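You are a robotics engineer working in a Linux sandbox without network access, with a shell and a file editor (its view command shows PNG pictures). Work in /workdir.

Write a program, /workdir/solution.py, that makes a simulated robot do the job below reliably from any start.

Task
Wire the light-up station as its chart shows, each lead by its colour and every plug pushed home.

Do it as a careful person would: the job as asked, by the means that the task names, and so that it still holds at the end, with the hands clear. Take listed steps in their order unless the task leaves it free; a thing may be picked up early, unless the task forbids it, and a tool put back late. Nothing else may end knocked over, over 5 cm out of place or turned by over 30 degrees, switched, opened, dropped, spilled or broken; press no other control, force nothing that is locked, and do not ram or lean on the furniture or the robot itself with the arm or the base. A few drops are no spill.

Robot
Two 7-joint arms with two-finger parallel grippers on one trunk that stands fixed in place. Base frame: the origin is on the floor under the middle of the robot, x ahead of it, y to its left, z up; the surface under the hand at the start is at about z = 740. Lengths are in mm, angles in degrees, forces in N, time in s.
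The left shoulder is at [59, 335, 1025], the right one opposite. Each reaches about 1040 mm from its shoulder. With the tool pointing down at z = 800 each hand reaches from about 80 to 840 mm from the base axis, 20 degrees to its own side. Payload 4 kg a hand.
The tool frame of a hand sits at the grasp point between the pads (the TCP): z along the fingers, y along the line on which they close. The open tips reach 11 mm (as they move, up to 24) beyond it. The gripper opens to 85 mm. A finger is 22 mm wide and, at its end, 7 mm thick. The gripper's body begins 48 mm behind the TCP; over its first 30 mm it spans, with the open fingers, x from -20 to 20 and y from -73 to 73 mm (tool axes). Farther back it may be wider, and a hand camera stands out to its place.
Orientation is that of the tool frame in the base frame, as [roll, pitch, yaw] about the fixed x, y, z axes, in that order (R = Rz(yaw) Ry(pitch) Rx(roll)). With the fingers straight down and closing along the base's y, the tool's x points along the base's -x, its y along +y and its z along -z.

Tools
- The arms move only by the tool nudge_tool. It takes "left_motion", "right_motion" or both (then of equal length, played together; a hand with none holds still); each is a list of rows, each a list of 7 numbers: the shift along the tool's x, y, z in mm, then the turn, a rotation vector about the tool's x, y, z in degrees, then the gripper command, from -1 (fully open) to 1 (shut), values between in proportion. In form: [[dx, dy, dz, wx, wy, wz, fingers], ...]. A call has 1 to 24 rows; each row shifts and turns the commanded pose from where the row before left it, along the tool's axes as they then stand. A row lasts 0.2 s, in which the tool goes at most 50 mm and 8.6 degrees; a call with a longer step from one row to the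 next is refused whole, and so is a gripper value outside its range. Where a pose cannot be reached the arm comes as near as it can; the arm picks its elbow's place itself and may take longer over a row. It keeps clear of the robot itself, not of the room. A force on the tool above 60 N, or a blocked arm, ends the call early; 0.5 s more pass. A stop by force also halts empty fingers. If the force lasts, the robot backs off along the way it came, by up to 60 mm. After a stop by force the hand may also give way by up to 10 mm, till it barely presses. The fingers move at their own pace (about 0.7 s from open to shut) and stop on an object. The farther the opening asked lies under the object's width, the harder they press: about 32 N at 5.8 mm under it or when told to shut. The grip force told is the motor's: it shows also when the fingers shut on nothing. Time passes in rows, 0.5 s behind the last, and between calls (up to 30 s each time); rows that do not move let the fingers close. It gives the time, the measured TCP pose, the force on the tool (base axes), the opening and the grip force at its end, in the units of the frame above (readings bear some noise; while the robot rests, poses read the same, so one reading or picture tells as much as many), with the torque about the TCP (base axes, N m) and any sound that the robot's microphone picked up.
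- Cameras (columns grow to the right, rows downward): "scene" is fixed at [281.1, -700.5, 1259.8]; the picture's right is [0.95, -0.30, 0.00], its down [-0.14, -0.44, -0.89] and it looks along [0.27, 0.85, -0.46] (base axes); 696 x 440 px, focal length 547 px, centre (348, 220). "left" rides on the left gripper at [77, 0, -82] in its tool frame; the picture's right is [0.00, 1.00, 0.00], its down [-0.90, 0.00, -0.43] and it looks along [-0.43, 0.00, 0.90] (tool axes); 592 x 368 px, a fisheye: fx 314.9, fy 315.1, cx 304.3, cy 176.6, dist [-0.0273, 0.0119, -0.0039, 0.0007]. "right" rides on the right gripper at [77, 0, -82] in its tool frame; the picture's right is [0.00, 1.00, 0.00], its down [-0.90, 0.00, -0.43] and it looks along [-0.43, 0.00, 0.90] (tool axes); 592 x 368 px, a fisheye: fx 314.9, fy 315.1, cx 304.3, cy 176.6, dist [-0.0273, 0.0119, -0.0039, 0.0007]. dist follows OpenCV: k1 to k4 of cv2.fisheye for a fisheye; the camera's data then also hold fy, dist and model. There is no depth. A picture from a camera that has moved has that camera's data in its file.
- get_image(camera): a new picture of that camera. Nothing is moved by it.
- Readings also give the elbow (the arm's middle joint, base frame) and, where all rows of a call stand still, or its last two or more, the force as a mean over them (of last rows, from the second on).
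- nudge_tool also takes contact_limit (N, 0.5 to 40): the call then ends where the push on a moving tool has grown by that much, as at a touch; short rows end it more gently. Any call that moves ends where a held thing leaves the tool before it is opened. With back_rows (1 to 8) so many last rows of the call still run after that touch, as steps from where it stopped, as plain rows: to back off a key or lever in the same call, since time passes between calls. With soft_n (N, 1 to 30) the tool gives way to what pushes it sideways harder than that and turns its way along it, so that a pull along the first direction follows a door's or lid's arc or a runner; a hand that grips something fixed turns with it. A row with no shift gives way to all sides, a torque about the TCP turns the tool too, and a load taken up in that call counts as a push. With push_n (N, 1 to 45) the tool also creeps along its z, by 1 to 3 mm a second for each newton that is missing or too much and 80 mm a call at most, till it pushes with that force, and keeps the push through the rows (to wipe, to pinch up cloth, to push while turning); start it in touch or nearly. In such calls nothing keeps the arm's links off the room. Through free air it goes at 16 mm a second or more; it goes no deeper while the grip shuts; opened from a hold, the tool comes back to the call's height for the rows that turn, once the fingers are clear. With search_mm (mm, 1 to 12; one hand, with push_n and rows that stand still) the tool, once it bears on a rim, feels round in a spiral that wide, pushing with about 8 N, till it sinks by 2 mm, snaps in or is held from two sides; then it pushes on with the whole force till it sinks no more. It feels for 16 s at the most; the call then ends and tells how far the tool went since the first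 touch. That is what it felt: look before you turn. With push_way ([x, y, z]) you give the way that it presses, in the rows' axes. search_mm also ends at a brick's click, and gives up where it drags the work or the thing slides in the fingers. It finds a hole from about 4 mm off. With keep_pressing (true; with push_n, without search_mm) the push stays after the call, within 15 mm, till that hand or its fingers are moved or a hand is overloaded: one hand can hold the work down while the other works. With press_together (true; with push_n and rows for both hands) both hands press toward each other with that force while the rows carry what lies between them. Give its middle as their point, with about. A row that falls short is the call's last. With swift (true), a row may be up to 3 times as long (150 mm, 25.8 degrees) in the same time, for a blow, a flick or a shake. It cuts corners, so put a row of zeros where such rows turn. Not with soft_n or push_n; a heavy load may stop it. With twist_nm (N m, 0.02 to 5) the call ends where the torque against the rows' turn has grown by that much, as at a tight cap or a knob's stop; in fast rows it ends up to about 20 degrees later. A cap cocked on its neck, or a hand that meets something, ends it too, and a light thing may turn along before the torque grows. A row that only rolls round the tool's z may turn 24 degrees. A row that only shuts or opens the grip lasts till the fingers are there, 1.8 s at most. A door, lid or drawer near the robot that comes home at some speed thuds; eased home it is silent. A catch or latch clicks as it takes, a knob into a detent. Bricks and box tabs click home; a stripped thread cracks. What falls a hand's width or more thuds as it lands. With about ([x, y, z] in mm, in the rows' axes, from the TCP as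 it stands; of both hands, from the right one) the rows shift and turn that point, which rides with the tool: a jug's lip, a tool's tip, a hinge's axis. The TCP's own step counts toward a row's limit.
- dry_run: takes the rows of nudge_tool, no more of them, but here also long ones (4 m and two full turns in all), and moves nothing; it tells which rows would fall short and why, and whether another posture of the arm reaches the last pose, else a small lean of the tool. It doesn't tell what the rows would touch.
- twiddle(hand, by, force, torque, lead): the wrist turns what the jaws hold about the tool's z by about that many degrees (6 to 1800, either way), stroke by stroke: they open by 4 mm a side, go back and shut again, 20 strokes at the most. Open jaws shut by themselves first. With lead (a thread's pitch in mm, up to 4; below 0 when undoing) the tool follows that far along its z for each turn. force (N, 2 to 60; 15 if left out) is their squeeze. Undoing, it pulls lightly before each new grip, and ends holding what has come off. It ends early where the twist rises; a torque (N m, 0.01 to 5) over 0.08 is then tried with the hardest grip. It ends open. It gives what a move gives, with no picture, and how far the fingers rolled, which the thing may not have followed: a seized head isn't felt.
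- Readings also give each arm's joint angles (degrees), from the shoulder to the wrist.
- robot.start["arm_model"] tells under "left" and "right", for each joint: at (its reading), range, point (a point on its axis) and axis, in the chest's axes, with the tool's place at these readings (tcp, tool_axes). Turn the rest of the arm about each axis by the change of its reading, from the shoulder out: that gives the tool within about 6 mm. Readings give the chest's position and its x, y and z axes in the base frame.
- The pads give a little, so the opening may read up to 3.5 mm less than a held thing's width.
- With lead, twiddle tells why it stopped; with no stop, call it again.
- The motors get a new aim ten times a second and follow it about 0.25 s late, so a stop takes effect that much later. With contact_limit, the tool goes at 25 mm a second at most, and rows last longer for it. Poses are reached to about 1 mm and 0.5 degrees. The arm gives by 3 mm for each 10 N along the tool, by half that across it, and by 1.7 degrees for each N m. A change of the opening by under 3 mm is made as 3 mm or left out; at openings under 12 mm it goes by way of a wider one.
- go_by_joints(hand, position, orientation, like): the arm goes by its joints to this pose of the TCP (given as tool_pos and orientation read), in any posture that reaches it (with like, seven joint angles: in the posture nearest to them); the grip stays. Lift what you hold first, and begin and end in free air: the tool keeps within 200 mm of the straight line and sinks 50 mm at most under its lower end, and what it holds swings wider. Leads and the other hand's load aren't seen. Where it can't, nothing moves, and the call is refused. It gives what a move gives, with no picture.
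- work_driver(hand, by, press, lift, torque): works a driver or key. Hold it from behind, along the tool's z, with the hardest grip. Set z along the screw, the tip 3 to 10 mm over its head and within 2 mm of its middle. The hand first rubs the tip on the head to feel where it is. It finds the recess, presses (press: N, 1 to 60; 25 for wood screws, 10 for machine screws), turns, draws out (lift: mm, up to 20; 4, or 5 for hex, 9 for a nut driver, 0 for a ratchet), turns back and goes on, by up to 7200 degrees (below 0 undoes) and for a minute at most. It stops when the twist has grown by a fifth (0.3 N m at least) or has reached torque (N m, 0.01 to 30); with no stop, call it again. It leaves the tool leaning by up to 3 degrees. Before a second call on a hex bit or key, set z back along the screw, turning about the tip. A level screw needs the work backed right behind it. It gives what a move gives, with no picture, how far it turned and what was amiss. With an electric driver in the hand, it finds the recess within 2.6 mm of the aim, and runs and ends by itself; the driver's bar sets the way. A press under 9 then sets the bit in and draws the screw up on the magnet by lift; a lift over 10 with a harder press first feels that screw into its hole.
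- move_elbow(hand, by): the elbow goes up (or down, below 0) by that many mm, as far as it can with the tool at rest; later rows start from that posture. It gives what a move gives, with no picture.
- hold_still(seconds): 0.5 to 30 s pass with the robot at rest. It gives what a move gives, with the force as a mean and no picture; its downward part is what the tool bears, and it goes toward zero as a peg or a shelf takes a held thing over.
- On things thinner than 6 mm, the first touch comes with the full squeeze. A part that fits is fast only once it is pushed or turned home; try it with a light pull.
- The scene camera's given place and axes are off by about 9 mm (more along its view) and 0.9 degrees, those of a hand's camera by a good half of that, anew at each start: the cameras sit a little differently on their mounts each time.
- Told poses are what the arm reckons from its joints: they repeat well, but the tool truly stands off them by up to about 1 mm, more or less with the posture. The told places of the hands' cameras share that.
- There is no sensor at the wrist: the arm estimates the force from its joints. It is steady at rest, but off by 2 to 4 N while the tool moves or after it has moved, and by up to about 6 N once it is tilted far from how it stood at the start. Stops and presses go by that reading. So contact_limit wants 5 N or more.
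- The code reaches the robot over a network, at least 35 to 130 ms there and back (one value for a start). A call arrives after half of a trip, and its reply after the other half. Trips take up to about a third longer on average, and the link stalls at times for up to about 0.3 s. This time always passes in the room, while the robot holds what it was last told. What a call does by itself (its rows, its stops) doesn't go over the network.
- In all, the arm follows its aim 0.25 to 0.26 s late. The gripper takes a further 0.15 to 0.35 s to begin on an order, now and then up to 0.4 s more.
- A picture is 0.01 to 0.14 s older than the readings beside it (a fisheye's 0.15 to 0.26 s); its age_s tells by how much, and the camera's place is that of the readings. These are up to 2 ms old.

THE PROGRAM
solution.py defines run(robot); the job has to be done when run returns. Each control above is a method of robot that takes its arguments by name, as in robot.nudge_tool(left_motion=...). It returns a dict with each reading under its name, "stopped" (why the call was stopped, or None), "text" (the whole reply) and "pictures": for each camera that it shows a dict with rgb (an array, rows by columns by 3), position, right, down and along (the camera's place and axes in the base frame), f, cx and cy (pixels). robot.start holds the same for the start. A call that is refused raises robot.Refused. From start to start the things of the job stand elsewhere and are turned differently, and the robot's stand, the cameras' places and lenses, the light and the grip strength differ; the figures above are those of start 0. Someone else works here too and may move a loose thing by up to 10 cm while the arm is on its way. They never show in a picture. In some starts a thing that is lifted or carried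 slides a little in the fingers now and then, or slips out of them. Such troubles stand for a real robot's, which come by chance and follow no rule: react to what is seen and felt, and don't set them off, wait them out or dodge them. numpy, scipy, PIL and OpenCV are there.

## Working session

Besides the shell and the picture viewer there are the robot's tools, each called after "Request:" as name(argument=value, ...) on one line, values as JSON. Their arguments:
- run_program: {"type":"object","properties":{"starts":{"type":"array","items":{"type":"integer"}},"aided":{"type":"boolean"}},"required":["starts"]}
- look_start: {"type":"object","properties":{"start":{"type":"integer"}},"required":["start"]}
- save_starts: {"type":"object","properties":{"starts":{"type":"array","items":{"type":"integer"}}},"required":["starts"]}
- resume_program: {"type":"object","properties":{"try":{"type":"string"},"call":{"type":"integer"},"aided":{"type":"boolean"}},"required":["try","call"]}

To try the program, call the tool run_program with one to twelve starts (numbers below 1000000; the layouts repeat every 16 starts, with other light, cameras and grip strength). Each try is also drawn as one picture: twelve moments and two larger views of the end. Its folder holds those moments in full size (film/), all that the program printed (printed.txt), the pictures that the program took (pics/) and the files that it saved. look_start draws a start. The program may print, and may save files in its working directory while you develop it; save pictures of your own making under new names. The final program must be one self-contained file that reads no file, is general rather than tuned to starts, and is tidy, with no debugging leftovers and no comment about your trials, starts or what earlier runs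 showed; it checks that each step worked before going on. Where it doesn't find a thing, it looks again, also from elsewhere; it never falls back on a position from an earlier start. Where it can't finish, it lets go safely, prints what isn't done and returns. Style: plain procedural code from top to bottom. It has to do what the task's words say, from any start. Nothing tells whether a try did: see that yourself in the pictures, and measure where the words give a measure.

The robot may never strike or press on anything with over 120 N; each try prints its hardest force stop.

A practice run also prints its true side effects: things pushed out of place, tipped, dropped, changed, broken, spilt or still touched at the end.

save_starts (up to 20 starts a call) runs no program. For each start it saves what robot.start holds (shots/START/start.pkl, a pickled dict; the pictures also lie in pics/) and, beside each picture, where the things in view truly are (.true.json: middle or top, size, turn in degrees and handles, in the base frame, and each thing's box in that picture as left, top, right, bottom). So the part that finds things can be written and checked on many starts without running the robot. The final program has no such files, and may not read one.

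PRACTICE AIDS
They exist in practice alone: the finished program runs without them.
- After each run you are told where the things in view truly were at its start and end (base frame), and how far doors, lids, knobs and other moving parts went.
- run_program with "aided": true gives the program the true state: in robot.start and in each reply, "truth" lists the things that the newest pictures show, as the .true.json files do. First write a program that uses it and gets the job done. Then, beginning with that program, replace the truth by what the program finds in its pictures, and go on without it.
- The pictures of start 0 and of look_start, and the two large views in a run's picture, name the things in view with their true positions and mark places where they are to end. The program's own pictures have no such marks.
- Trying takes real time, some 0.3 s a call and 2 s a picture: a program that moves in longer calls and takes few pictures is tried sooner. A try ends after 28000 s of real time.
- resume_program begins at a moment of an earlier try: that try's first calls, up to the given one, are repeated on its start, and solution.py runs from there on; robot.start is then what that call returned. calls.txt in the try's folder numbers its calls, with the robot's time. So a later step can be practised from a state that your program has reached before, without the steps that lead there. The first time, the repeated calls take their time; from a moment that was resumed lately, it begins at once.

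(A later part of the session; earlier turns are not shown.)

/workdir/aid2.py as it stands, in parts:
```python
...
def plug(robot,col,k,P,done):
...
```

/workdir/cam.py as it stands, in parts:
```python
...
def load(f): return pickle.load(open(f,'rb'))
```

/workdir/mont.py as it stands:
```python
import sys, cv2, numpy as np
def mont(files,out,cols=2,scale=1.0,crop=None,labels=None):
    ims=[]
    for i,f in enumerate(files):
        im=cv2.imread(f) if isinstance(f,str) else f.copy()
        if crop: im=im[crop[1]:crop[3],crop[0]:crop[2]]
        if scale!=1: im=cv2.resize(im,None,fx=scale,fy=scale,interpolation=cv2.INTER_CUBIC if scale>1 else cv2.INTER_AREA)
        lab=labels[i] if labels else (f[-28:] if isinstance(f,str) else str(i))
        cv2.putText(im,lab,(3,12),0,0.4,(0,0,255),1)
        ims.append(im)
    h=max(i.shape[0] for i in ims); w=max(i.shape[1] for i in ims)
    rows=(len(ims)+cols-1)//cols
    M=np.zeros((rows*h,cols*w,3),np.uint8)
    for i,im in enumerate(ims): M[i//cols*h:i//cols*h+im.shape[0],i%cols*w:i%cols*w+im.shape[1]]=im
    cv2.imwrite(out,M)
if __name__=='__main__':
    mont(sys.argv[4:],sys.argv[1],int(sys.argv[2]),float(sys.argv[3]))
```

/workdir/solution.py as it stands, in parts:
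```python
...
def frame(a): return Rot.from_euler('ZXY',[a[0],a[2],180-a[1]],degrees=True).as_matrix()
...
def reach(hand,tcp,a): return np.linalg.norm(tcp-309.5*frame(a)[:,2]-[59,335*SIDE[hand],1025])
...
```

View /workdir/v/a.png

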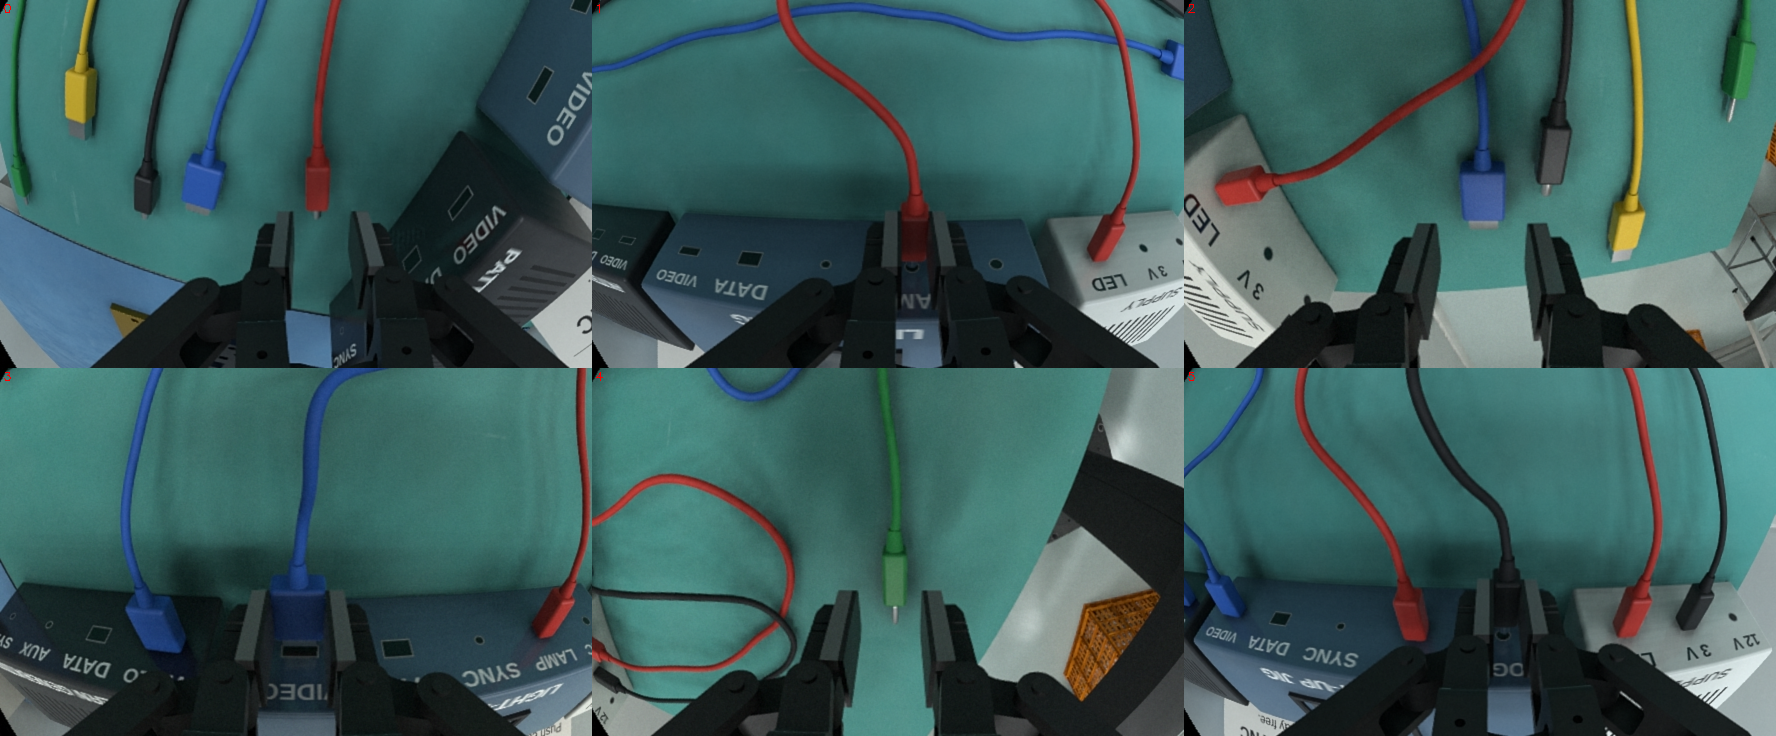

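```bash
cd /workdir; mkdir -p src; cat > src/a_head.py <<'E'
"""Wires the light-up station: five leads, ten plugs, as the chart shows.

All planning is done in the station's frame: its origin lies on the table under the
front of the boxes, x points into the boxes, y to the left and z up.  A hand's
attitude is [yaw, lean, tilt]: the yaw is the way a held plug points, the lean turns
the hand about the line on which the fingers close, the tilt about the plug's axis.
"""
import itertools

import cv2
import numpy as np
from scipy.optimize import least_squares
from scipy.spatial.transform import Rotation

# Socket: place along the row, width, height (0: round), contrast of hole and of rim.
SOCKETS = {
    'supply 12V': (259, 5.8, 0, -1, 0),
    'supply 3V': (217, 5.8, 0, -1, 0),
    'supply LED': (175, 5.8, 0, -1, 0),
    'jig LOGIC': (110, 5.8, 0, -1, 0.8),
    'jig LAMP': (66, 5.8, 0, -1, 0.8),
    'jig SYNC': (22, 3.8, 0, -1, 0.8),
    'jig DATA': (-22, 12.3, 9, -1, 0.8),
    'jig VIDEO': (-66, 14.3, 5.3, -1, 0.8),
    'generator VIDEO': (-130, 14.3, 5.3, -0.25, 1),
    'generator DATA': (-172, 12.3, 9, -0.25, 1),
    'generator AUX': (-214, 3.8, 0, -0.25, 1),
    'generator SYNC': (-256, 3.8, 0, -0.25, 1),
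}
CHART = {
    'red': ('supply LED', 'jig LAMP'),
    'black': ('supply 3V', 'jig LOGIC'),
    'blue': ('generator VIDEO', 'jig VIDEO'),
    'yellow': ('generator DATA', 'jig DATA'),
    'green': ('generator SYNC', 'jig SYNC'),
}
# Plug: width and height of its body, length of its metal tip.
PLUGS = {'red': (12, 12, 10), 'black': (12, 12, 10), 'blue': (20, 11, 10),
         'yellow': (15, 12, 14), 'green': (11, 11, 15)}
KEYED = ('blue', 'yellow')
HALF_BODY = 14
CORD = 360
SPAN = 403          # between the middles of the two plugs of a straight lead
SOCKET_HEIGHT = 36
TABLE_HEIGHT = 740
FINGERTIP = 24      # beyond the TCP, with the fingers nearly shut
SIDES = {'left': 1, 'right': -1}
UP = np.array([0, 0, 1.0])

state = {}


# ---------------------------------------------------------------- moving

def wrap(angle):
    return (angle + 180) % 360 - 180


def heading(yaw):
    return np.array([np.cos(np.radians(yaw)), np.sin(np.radians(yaw)), 0])


def axes(attitude):
    yaw, lean, tilt = attitude
    return Rotation.from_euler('ZXY', [yaw, tilt, 180 - lean], degrees=True).as_matrix()


def to_station(station, position, turn):
    """Takes a pose from the base frame to that of a station at [x, y, z, yaw]."""
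    back = Rotation.from_euler('z', -station[3], degrees=True).as_matrix()
    return back @ (position - station[:3]), back @ turn


def base_pose(hand):
    reply = state['reply']
    turn = Rotation.from_euler('xyz', reply[hand + '_orientation'], degrees=True)
    return np.array(reply[hand + '_tool_pos'], float), turn.as_matrix()


def pose(hand):
    """Where the hand is: position and attitude, the yaw counted on through full turns."""
    position, turn = to_station(state[hand]['station'], *base_pose(hand))
    yaw, tilt, pitch = Rotation.from_matrix(turn).as_euler('ZXY', degrees=True)
    last = state[hand]['attitude']
    return position, last + wrap(np.array([yaw, 180 - pitch, tilt]) - last)


def send(robot, rows, **limits):
    """Plays the rows of each hand; returns whether they all ran."""
    state['heard'] = ''
    count = max(len(part) for part in rows.values())
    for first in range(0, count, 24):
        motion = {hand + '_motion': part[first:first + 24] for hand, part in rows.items()}
        reply = state['reply'] = robot.nudge_tool(**motion, **limits)
        state['heard'] += ' '.join(line for line in reply['text'].splitlines() if line.startswith('heard'))
        for hand in rows:
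            state[hand]['attitude'] = pose(hand)[1]
        if reply['stopped']:
            break
    state['popped'] |= 'pop' in state['heard']
    return not reply['stopped']


def move(robot, ways, step=40, **limits):
    """Moves the hands together, each through its list of (position, attitude)."""
    rows = {hand: [] for hand in ways}
    at = {hand: pose(hand) for hand in ways}
    for goals in zip(*ways.values()):
        goals = {hand: (np.array(p, float), np.array(a, float)) for hand, (p, a) in zip(ways, goals)}
        count = 1 + int(max(max(np.linalg.norm(p - at[hand][0]) / step, np.abs(a - at[hand][1]).sum() / 7.5)
                            for hand, (p, a) in goals.items()))
        for hand, (p, a) in goals.items():
            p0, a0 = at[hand]
            turns = [axes(a0 + (a - a0) * i / count) for i in range(count + 1)]
            for before, after in zip(turns, turns[1:]):
                twist = Rotation.from_matrix(before.T @ after).as_rotvec(degrees=True)
                rows[hand].append([*(before.T @ (p - p0) / count).tolist(), *twist.tolist(), fingers(hand)])
        at = goals
    return send(robot, rows, **limits)


def fingers(hand):
    return 1 - 2 * state[hand]['gap'] / 85


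def grip(robot, hand, gap):
    """Drives the fingers to that gap and returns the opening that they reach."""
    state[hand]['gap'] = gap
    send(robot, {hand: [[0, 0, 0, 0, 0, 0, fingers(hand)]]})
    return state['reply'][hand + '_opening']


def rise(hand, height=130):
    position, attitude = pose(hand)
    return [*position[:2], max(position[2], height)], attitude


def park(robot, *hands):
    move(robot, {hand: [rise(hand), ([-260, 380 * SIDES[hand], 240], [45 * SIDES[hand], 0, 0])] for hand in hands})


# ---------------------------------------------------------------- cameras

def shoot(robot, hand):
    """A picture from the hand at rest, with the pose of that hand in the base frame."""
    state['reply'] = robot.hold_still(seconds=0.5)
    picture = dict(robot.get_image(camera=hand)['pictures'][hand])
    picture['rgb'] = np.ascontiguousarray(picture['rgb'], np.float32)
    picture['hand'], picture['tool'] = hand, base_pose(hand)
    return picture


def told_mount(hand, picture):
    position, turn = base_pose(hand)
    view = Rotation.from_matrix(np.column_stack([picture['right'], picture['down'], picture['along']]))
    return turn.T @ (np.array(picture['position']) - position), turn.T @ view.as_matrix()


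def camera_pose(picture):
    own = state[picture['hand']]
    position, turn = to_station(own['station'], *picture['tool'])
    place, view = own['mount']
    error = Rotation.from_rotvec(own['mount error'][3:], degrees=True).as_matrix()
    return position + turn @ (place + own['mount error'][:3]), turn @ view @ error


def project(picture, points):
    position, view = camera_pose(picture)
    x, y, z = np.moveaxis((points - position) @ view, -1, 0)
    radius = np.hypot(x, y) + 1e-9
    angle = np.arctan2(radius, z)
    scale = angle * np.polyval([*picture['dist'][::-1], 1], angle ** 2) / radius
    return np.stack([picture['cx'] + picture['f'] * scale * x, picture['cy'] + picture['fy'] * scale * y], -1)


def sample(picture, points):
    """The picture's colours at a grid of points; NaN where they are out of view."""
    pixels = project(picture, points).astype(np.float32)
    return cv2.remap(picture['rgb'], pixels[..., 0], pixels[..., 1], cv2.INTER_LINEAR, borderValue=(np.nan,) * 3)


def grid(xs, ys, zs):
    return np.stack(np.meshgrid(xs, ys, zs, indexing='ij'), -1).astype(float).squeeze()


def ticks(half, pitch=1.0):
    return np.arange(-int(half / pitch), int(half / pitch) + 1) * pitch


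# ---------------------------------------------------------------- finding the station

def socket_place(name):
    return np.array([0, SOCKETS[name][0], SOCKET_HEIGHT], float)


def socket_pattern(name, pitch, blur):
    _, width, height, hole_shade, rim_shade = SOCKETS[name]
    y, z = np.meshgrid(ticks(width / 2 + 3, pitch), ticks((height or width) / 2 + 3, pitch), indexing='ij')
    outside = np.maximum(abs(y) - width / 2, abs(z) - height / 2) if height else np.hypot(y, z) - width / 2
    hole = np.clip(0.5 - outside / pitch, 0, 1)
    rim = np.clip(0.5 - (outside - 0.7) / pitch, 0, 1) - hole
    return cv2.GaussianBlur((hole_shade * hole + rim_shade * rim).astype(np.float32), (0, 0), blur / pitch)


def shade(picture, points):
    return np.nan_to_num(sample(picture, points)[..., 1:].mean(-1))


def search_station(picture):
    """Tries places and turns of the row of sockets against one picture; returns the best and its score."""
    ys, zs = ticks(560, 0.7), SOCKET_HEIGHT + ticks(130, 0.7)
    wall = shade(picture, grid(0, ys, zs))
    eye = camera_pose(picture)[0]
    x, y, z, yaw = np.meshgrid(ticks(130, 4), ticks(200, 4), ticks(20, 10), np.radians(ticks(12, 1.5)), indexing='ij')
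    score = -0.02 * abs(z)
    for name in SOCKETS:
        pattern = socket_pattern(name, 0.7, 0.7)
        match = cv2.dilate(cv2.matchTemplate(wall, pattern, cv2.TM_CCOEFF_NORMED), np.ones((7, 7), np.uint8))
        along = SOCKETS[name][0]
        scale = -eye[0] / np.maximum(x - along * np.sin(yaw) - eye[0], 50)
        row = (eye[1] + (y + along * np.cos(yaw) - eye[1]) * scale - ys[0]) / 0.7 - pattern.shape[0] // 2
        column = (eye[2] + (z + SOCKET_HEIGHT - eye[2]) * scale - zs[0]) / 0.7 - pattern.shape[1] // 2
        score = score + np.maximum(match, 0)[np.clip(row.round().astype(int), 0, match.shape[0] - 1),
                                             np.clip(column.round().astype(int), 0, match.shape[1] - 1)] ** 2
    best = np.unravel_index(score.argmax(), score.shape)
    return np.array([x[best], y[best], z[best], np.degrees(yaw[best])]), score[best]


def spot_socket(picture, name, radius):
    """The pixel of a socket's middle, looked for within that radius of where it should be."""
    place = socket_place(name)
    sight = place - camera_pose(picture)[0]
    if sight[0] < 0.55 * np.linalg.norm(sight):
        return None
    pattern = socket_pattern(name, 0.25, 0.4)
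    patch = place + grid(0, *(ticks(radius + size // 2 * 0.25, 0.25) for size in pattern.shape))
    match = cv2.matchTemplate(shade(picture, patch), pattern, cv2.TM_CCOEFF_NORMED)
    i, j = np.unravel_index(match.argmax(), match.shape)
    if match[i, j] < 0.7 or not (0 < i < len(match) - 1 and 0 < j < len(match) - 1):
        return None
    shift = [k + (a - c) / (2 * (a - 2 * b + c) - 1e-9)
             for k, (a, b, c) in ((i, match[i - 1:i + 2, j]), (j, match[i, j - 1:j + 2]))]
    return project(picture, place + np.array([0, *shift]) * 0.25 - [0, radius, radius])


def fit_station(hand, pictures):
    """Fits the station's pose and the camera's mount to the sockets; returns how many sightings agree."""
    own = state[hand]

    def misses(values):
        own['station'], own['mount error'] = values[:4], values[4:]
        pixels = [(project(picture, places) - seen).ravel() for picture, places, seen in sightings]
        return np.concatenate(pixels + [values[4:] * [0.05, 0.05, 0.05, 0.5, 0.5, 0.5]])

    for radius in (10, 4, 2):
        sightings = []
        for picture in pictures:
            found = [(socket_place(name), spot_socket(picture, name, radius)) for name in SOCKETS]
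            found = [pair for pair in found if pair[1] is not None]
            if found:
                sightings.append((picture, *map(np.array, zip(*found))))
        if not sightings:
            return 0
        fit = least_squares(misses, np.r_[own['station'], own['mount error']], loss='cauchy', f_scale=1 + radius / 4)
        errors = misses(fit.x)[:-6].reshape(-1, 2)
    return int((np.linalg.norm(errors, axis=1) < 2).sum())


def calibrate(robot, hand):
    """Finds the station with this hand's camera, from afar and then from close by."""
    side, own = SIDES[hand], state[hand]
    guess = own['station'].copy()
    for x, y in ((-160, 60), (-210, 0), (-130, 160)):
        own['station'], own['mount error'] = guess.copy(), np.zeros(6)
        move(robot, {hand: [([x, y * side, 170], [0, 30, 0])]})
        pictures = [shoot(robot, hand)]
        shift, score = search_station(pictures[0])
        turn = Rotation.from_euler('z', guess[3], degrees=True)
        own['station'] = guess + [*turn.apply(shift[:3]), shift[3]]
        if fit_station(hand, pictures) < 5:
            continue
        for x, y, z, yaw, lean in ((-60, 180, 100, -10, 25), (-90, 90, 75, 0, 30), (-60, 0, 100, 0, 30),
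                                   (-60, -50, 100, 25, 25), (-50, 120, 105, 35, 15), (-40, 80, 110, 0, 5)):
            move(robot, {hand: [([x, y * side, z], [yaw * side, lean, 0])]})
            pictures.append(shoot(robot, hand))
        if fit_station(hand, pictures) >= 20:
            return True
    return False


E
cat > src/t_survey.py <<'E'
def run(robot):
    state.update(reply=robot.start, popped=False)
    for hand in SIDES:
        state[hand] = {'station': np.array([660, 0, TABLE_HEIGHT, 0.0]), 'attitude': np.zeros(3), 'gap': 85,
                       'mount': told_mount(hand, robot.start['pictures'][hand]), 'mount error': np.zeros(6)}
    park(robot, *SIDES)
    for hand in SIDES:
        ok = calibrate(robot, hand)
        print(hand, ok, state[hand]['station'].round(2), state[hand]['mount error'].round(2))
        park(robot, hand)
    move(robot, {h: [([-200, 150 * s, 275], [0, 0, 0])] for h, s in SIDES.items()})
    for hand in SIDES: shoot(robot, hand)
E
cat > src/dev.py <<'E'


# ======== development hooks
import pickle, copy, sys
np.set_printoptions(precision=1, suppress=True, linewidth=160)
DEV = {'n': 0}
_run, _shoot = run, shoot
def LOG(*a):
    with open('log.txt', 'a') as f: print(*a, file=f)
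class Spy:
    def __init__(self, r): self._r = r
    def __getattr__(self, k):
        f = getattr(self._r, k)
        if k not in ('nudge_tool', 'get_image'): return f
        def g(**kw):
            r = f(**kw)
            if k == 'get_image': DEV['truth'] = r.get('truth')
            else:
                fr = sys._getframe(); names = []
                while fr and len(names) < 6: names.append(fr.f_code.co_name); fr = fr.f_back
                who = [n for n in names[1:] if n not in ('send', 'move', 'grip')][0]
                ex = [l[:150] for l in r['text'].splitlines() if l.startswith('heard') or 'reach' in l or 'short' in l or 'clear' in l]
                state['reply'] = r
                LOG(f"  {r['time_s']:.0f} {who}", *[f"{h[0]} {pose(h)[0]} {pose(h)[1]} F{np.array(r[h+'_wrist_force'])} o{r[h+'_opening']}" for h in SIDES if h + '_motion' in kw], (r['stopped'] or '')[:70], *ex)
            return r
        return g
def shoot(robot, hand):
    p = _shoot(robot, hand); DEV['n'] += 1
    who = sys._getframe(1).f_code.co_name
    if who.startswith('<'): who = sys._getframe(2).f_code.co_name
    q = dict(p); q['rgb'] = p['rgb'].astype(np.uint8)
    pickle.dump(dict(pic=q, truth=DEV.get('truth'), state={k: v for k, v in state.items() if k != 'reply'}), open(f"p{DEV['n']:03d}_{who}_{hand}.pkl", 'wb'))
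    LOG(f"  pic {DEV['n']} {who} {hand}")
    return p
def run(robot):
    _run(Spy(robot))
E
cat src/a_head.py src/t_survey.py src/dev.py > solution.py; python3 -c "import solution"
```

```text
(no output)
```

Request:
run_program(starts=[0,4], aided=true)

```text
start 0: the program ran to its end; ended at 61 s after 50 calls; force stops 0; side effects: none; picture: runs/011_start0/film.png
truly, at the start (base frame, mm): red lead middle [613.0, -26.0, 742.0]; red plug middle [619.0, 176.0, 746.0], turned -2.0 degrees; red plug middle [607.0, -227.0, 746.0], turned 178.0 degrees; blue lead middle [532.0, -34.0, 744.0]; blue plug middle [537.0, 166.0, 746.0], turned -4.0 degrees; blue plug middle [527.0, -235.0, 745.0], turned 176.0 degrees; black lead middle [541.0, 62.0, 742.0]; black plug middle [598.0, 252.0, 746.0], turned -13.0 degrees; black plug middle [505.0, -134.0, 746.0], turned 179.0 degrees; yellow lead middle [466.0, 35.0, 742.0]; yellow plug middle [462.0, 238.0, 746.0], turned 1.0 degrees; yellow plug middle [469.0, -168.0, 746.0], turned -179.0 degrees; green lead middle [419.0, 46.0, 742.0]; green plug middle [401.0, 249.0, 745.0], turned 5.0 degrees; green plug middle [435.0, -157.0, 745.0], turned -175.0 degrees; brass guide plate middle [500.0, -445.0, 744.0], turned -86.0 degrees
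truly, at the end (base frame, mm): red lead middle [613.0, -26.0, 742.0]; red plug middle [619.0, 176.0, 746.0], turned -2.0 degrees; red plug middle [607.0, -227.0, 746.0], turned 178.0 degrees; blue lead middle [532.0, -34.0, 744.0]; blue plug middle [537.0, 166.0, 746.0], turned -4.0 degrees; blue plug middle [527.0, -235.0, 745.0], turned 176.0 degrees; black lead middle [541.0, 62.0, 742.0]; black plug middle [598.0, 252.0, 746.0], turned -13.0 degrees; black plug middle [505.0, -134.0, 746.0], turned 179.0 degrees; yellow lead middle [466.0, 35.0, 742.0]; yellow plug middle [462.0, 238.0, 746.0], turned 1.0 degrees; yellow plug middle [469.0, -168.0, 746.0], turned -179.0 degrees; green lead middle [419.0, 46.0, 742.0]; green plug middle [401.0, 249.0, 745.0], turned 5.0 degrees; green plug middle [435.0, -157.0, 745.0], turned -175.0 degrees; brass guide plate middle [500.0, -445.0, 744.0], turned -86.0 degrees
left True [659.9   0.1 738.9   0.2] [-1.6 -2.1  3.9 -0.5  0.5  0.1]
right True [660.   -0.3 741.1   0. ] [-7.1 -6.   9.4 -0.   0.6  0.3]

start 4: the program ran to its end; ended at 61 s after 50 calls; force stops 0; side effects: none; picture: runs/011_start4/film.png
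truly, at the start (base frame, mm): red lead middle [580.0, 59.0, 742.0]; red plug middle [551.0, 258.0, 746.0], turned 8.0 degrees; red plug middle [605.0, -140.0, 746.0], turned -175.0 degrees; blue lead middle [566.0, -8.0, 743.0]; blue plug middle [580.0, 191.0, 746.0], turned -12.0 degrees; blue plug middle [575.0, -209.0, 745.0], turned -179.0 degrees; black lead middle [498.0, -55.0, 742.0]; black plug middle [487.0, 146.0, 746.0], turned 3.0 degrees; black plug middle [508.0, -256.0, 746.0], turned -177.0 degrees; yellow lead middle [464.0, 53.0, 742.0]; yellow plug middle [460.0, 256.0, 746.0], turned 1.0 degrees; yellow plug middle [467.0, -150.0, 746.0], turned -179.0 degrees; green lead middle [405.0, 27.0, 742.0]; green plug middle [401.0, 231.0, 745.0], turned 1.0 degrees; green plug middle [408.0, -176.0, 745.0], turned -179.0 degrees; brass guide plate middle [500.0, -445.0, 744.0], turned -86.0 degrees
truly, at the end (base frame, mm): red lead middle [580.0, 59.0, 742.0]; red plug middle [551.0, 258.0, 746.0], turned 8.0 degrees; red plug middle [605.0, -140.0, 746.0], turned -175.0 degrees; blue lead middle [566.0, -8.0, 743.0]; blue plug middle [580.0, 191.0, 746.0], turned -12.0 degrees; blue plug middle [575.0, -209.0, 745.0], turned -179.0 degrees; black lead middle [498.0, -55.0, 742.0]; black plug middle [487.0, 146.0, 746.0], turned 3.0 degrees; black plug middle [508.0, -256.0, 746.0], turned -177.0 degrees; yellow lead middle [464.0, 53.0, 742.0]; yellow plug middle [460.0, 256.0, 746.0], turned 1.0 degrees; yellow plug middle [467.0, -150.0, 746.0], turned -179.0 degrees; green lead middle [405.0, 27.0, 742.0]; green plug middle [401.0, 231.0, 745.0], turned 1.0 degrees; green plug middle [408.0, -176.0, 745.0], turned -179.0 degrees; brass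 guide plate middle [500.0, -445.0, 744.0], turned -86.0 degrees
left True [658.9  -0.  739.1  -0.1] [-0.7 -3.  10.2 -0.9 -0.1 -0.2]
right True [658.2   1.2 738.8   0.1] [ 1.5 -1.   0.3 -0.5  0.3  0.1]
```

```bash
cd /workdir; cat > src/b_see.py <<'E'
# ---------------------------------------------------------------- finding the leads

def ramp(value, low, high):
    return np.clip((value - low) / (high - low), 0, 1)


def mat_colour(picture):
    colours = sample(picture, grid(np.arange(-280, -10, 4), ticks(280, 4), 0)).reshape(-1, 3)
    colours = colours[colours[:, 1] > 1.25 * colours[:, 0]]
    return np.median(colours, 0) if len(colours) else np.ones(3)


def tints(picture, points):
    """How much each point looks like each lead, from 0 to 1, judged against the mat's colour."""
    red, green, blue = np.moveaxis(np.log((sample(picture, points) + 2) / (mat_colour(picture) + 2)), -1, 0)
    warm, cool = red - green, blue - green
    tint = {'red': ramp(warm, 0.65, 1.05) * ramp(cool, -0.6, -0.35),
            'black': ramp(-green, 0.45, 0.75) * ramp(warm, 0.05, 0.2) * ramp(-warm, -0.9, -0.65) * ramp(-abs(cool), -0.3, -0.18),
            'blue': ramp(cool, 0.2, 0.45),
            'yellow': ramp(-cool, 0.35, 0.65) * ramp(warm, 0.2, 0.45) * ramp(-warm, -1.3, -1.05),
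            'green': ramp(-cool, 0.1, 0.28) * ramp(-warm, -0.25, -0.05)}
    return {colour: np.nan_to_num(value).astype(np.float32) for colour, value in tint.items()}


def plug_pattern(colour, yaw):
    """Scores a plug's body and the root of its cord, with nothing of that colour round them."""
    x, y = np.meshgrid(ticks(30), ticks(30), indexing='ij')
    along, across = x * heading(yaw)[0] + y * heading(yaw)[1], abs(y * heading(yaw)[0] - x * heading(yaw)[1])
    body = np.maximum(abs(along) - HALF_BODY, across - PLUGS[colour][0] / 2)
    root = np.maximum(abs(along + 20) - 8, across - 2.5)
    inside = ramp(-np.minimum(body, root), -0.5, 1.5)
    around = ramp(np.minimum(body, root), 0, 2.5) * ramp(-body, -11, -9)
    return ((inside - 0.7 * around) / inside.sum()).astype(np.float32)


def find_plugs(tint, points, colour):
    """The two best plugs of that colour in a map with a pitch of 1 mm."""
    yaws = np.arange(-180, 180, 6)
    scores = np.array([cv2.filter2D(tint, -1, plug_pattern(colour, yaw), borderType=cv2.BORDER_CONSTANT) for yaw in yaws])
    best = scores.max(0) * (points[..., 0] < -12) * (abs(points[..., 1]) < 310)
    plugs = []
    while len(plugs) < 2 and best.max() > 0.45:
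        cell = np.unravel_index(best.argmax(), best.shape)
        place = np.array([*points[cell][:2], PLUGS[colour][1] / 2])
        plugs.append({'colour': colour, 'place': place, 'yaw': float(yaws[scores[:, *cell].argmax()]), 'score': best[cell]})
        best[np.linalg.norm(points - place, axis=-1) < 25] = 0
    return plugs


def map_table(pictures):
    """The tints of the whole mat, each part taken from the nearer camera."""
    points = grid(np.arange(-330, 0), ticks(330), 5)
    left, right = (tints(picture, points) for picture in pictures)
    share = ramp(points[..., 1], -10, 10).astype(np.float32)
    return {colour: share * left[colour] + (1 - share) * right[colour] for colour in CHART}, points


def trace_cord(tint, points, plugs):
    """The row of the map in which the cord runs, for each column between its two plugs."""
    (x0, y0), (x1, y1) = sorted(((plug['place'] - points[0, 0])[:2].astype(int) for plug in plugs), key=lambda cell: cell[1])
    gain = cv2.GaussianBlur(tint, (0, 0), 1.2)
    total = -abs(np.arange(len(gain)) - x0).astype(float)
    turns = []
    for column in range(y0, y1):
        options = np.array([np.roll(total, k) - 0.1 * abs(k) for k in (-1, 0, 1)])
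        turns.append(options.argmax(0) - 1)
        total = options.max(0) + gain[:, column]
    rows, row = np.full(gain.shape[1], -1), x1
    for column in range(y1 - 1, y0 - 1, -1):
        rows[column] = row
        row = (row - turns[column - y0][row]) % len(gain)
    return rows


def find_crossings(tint, points, plugs):
    """Pairs (upper, lower) of loose leads of which one lies across the other."""
    ends = {colour: [plug for plug in plugs if plug['colour'] == colour] for colour in CHART}
    cords = {colour: trace_cord(tint[colour], points, ends[colour]) for colour in CHART if len(ends[colour]) == 2}
    crossings = []
    for one, other in itertools.combinations(cords, 2):
        columns = np.flatnonzero((cords[one] >= 0) & (cords[other] >= 0))
        apart = (cords[one] - cords[other])[columns]
        if len(columns) and apart.min() < -3 and apart.max() > 3:
            columns = columns[abs(apart) <= 1]
            shown = {colour: tint[colour][cords[colour][columns], columns].sum() for colour in (one, other)}
            crossings.append(tuple(sorted(shown, key=shown.get, reverse=True)))
    return crossings


E
cat > off.py <<'E'
import pickle,glob,sys,time,types
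import numpy as np,cv2
from mont import mont
def lib(*parts):
    m=types.ModuleType('m'); exec('\n'.join(open(f'/workdir/src/{p}.py').read() for p in parts),m.__dict__); return m
def ld(m,f):
    d=pickle.load(open(f,'rb')); m.state.update(d['state']); p=d['pic']; p['rgb']=p['rgb'].astype(np.float32); p['truth']=d['truth']; return p
BGR={'red':(0,0,255),'black':(255,255,255),'blue':(255,80,0),'yellow':(0,255,255),'green':(0,255,0)}
def topview(m,pics,pts):
    a,b=(np.nan_to_num(m.sample(p,pts)) for p in pics); s=(pts[...,1]>0)[...,None]
    return np.where(s,a,b)[::-1,::-1,::-1].astype(np.uint8).copy()
def maskview(t): return np.clip(sum(t[c][...,None]*np.array(BGR[c]) for c in t),0,255)[::-1,::-1].astype(np.uint8).copy()
def mark(im,pts,plugs,m):
    for p in plugs:
        f=lambda q:(int(pts[0,-1,1]-q[1]),int(pts[-1,0,0]-q[0]))
        cv2.arrowedLine(im,f(p['place']),f(p['place']+24*m.heading(p['yaw'])),(255,0,255),1); cv2.putText(im,f"{p['score']:.2f}",f(p['place']+[9,10,0]),0,.35,(255,255,255),1)
E
cat > t2.py <<'E'
from off import *
m=lib('a_head','b_see'); ims=[]
for d in ('runs/011_start0','runs/011_start4'):
    pics=[ld(m,f) for f in sorted(glob.glob(d+'/p*_run_*.pkl'))]
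    t0=time.time(); t,pts=m.map_table(pics); plugs=[p for c in t for p in m.find_plugs(t[c],pts,c)]; t1=time.time()
    print(m.find_crossings(t,pts,plugs),t1-t0,time.time()-t1)
    for p in plugs: print(p['colour'],p['place']+[660,0,0],p['yaw'],round(float(p['score']),2))
    a=topview(m,pics,pts); b=maskview(t); mark(b,pts,plugs,m); ims+=[a,b]
mont(ims,'v/a.png',2,1.4)
E
python3 t2.py
```

```text
[('blue', 'black')] 3.948185682296753 0.06640362739562988
red [ 608. -226.    6.] -90.0 0.84
red [621. 176.   6.] 84.0 0.83
black [ 507. -133.    6.] -90.0 0.92
black [601. 254.   6.] 72.0 0.9
blue [538.  167.    5.5] 84.0 0.94
blue [ 528.  -234.     5.5] -90.0 0.94
yellow [463. 237.   6.] 90.0 0.96
yellow [ 470. -165.    6.] -90.0 0.95
green [ 436.  -153.     5.5] -84.0 0.95
green [402.  247.    5.5] 96.0 0.95
[('blue', 'red')] 3.905643939971924 0.06566786766052246
red [552. 259.   6.] 96.0 0.89
red [ 606. -139.    6.] -84.0 0.85
black [ 510. -257.    6.] -84.0 0.92
black [488. 144.   6.] 90.0 0.9
blue [ 576.  -209.     5.5] -90.0 0.91
blue [581.  191.    5.5] 78.0 0.91
yellow [461. 254.   6.] 90.0 0.96
yellow [ 468. -147.    6.] -90.0 0.94
green [401.  228.    5.5] 90.0 0.95
green [ 408.  -174.     5.5] -90.0 0.94
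```

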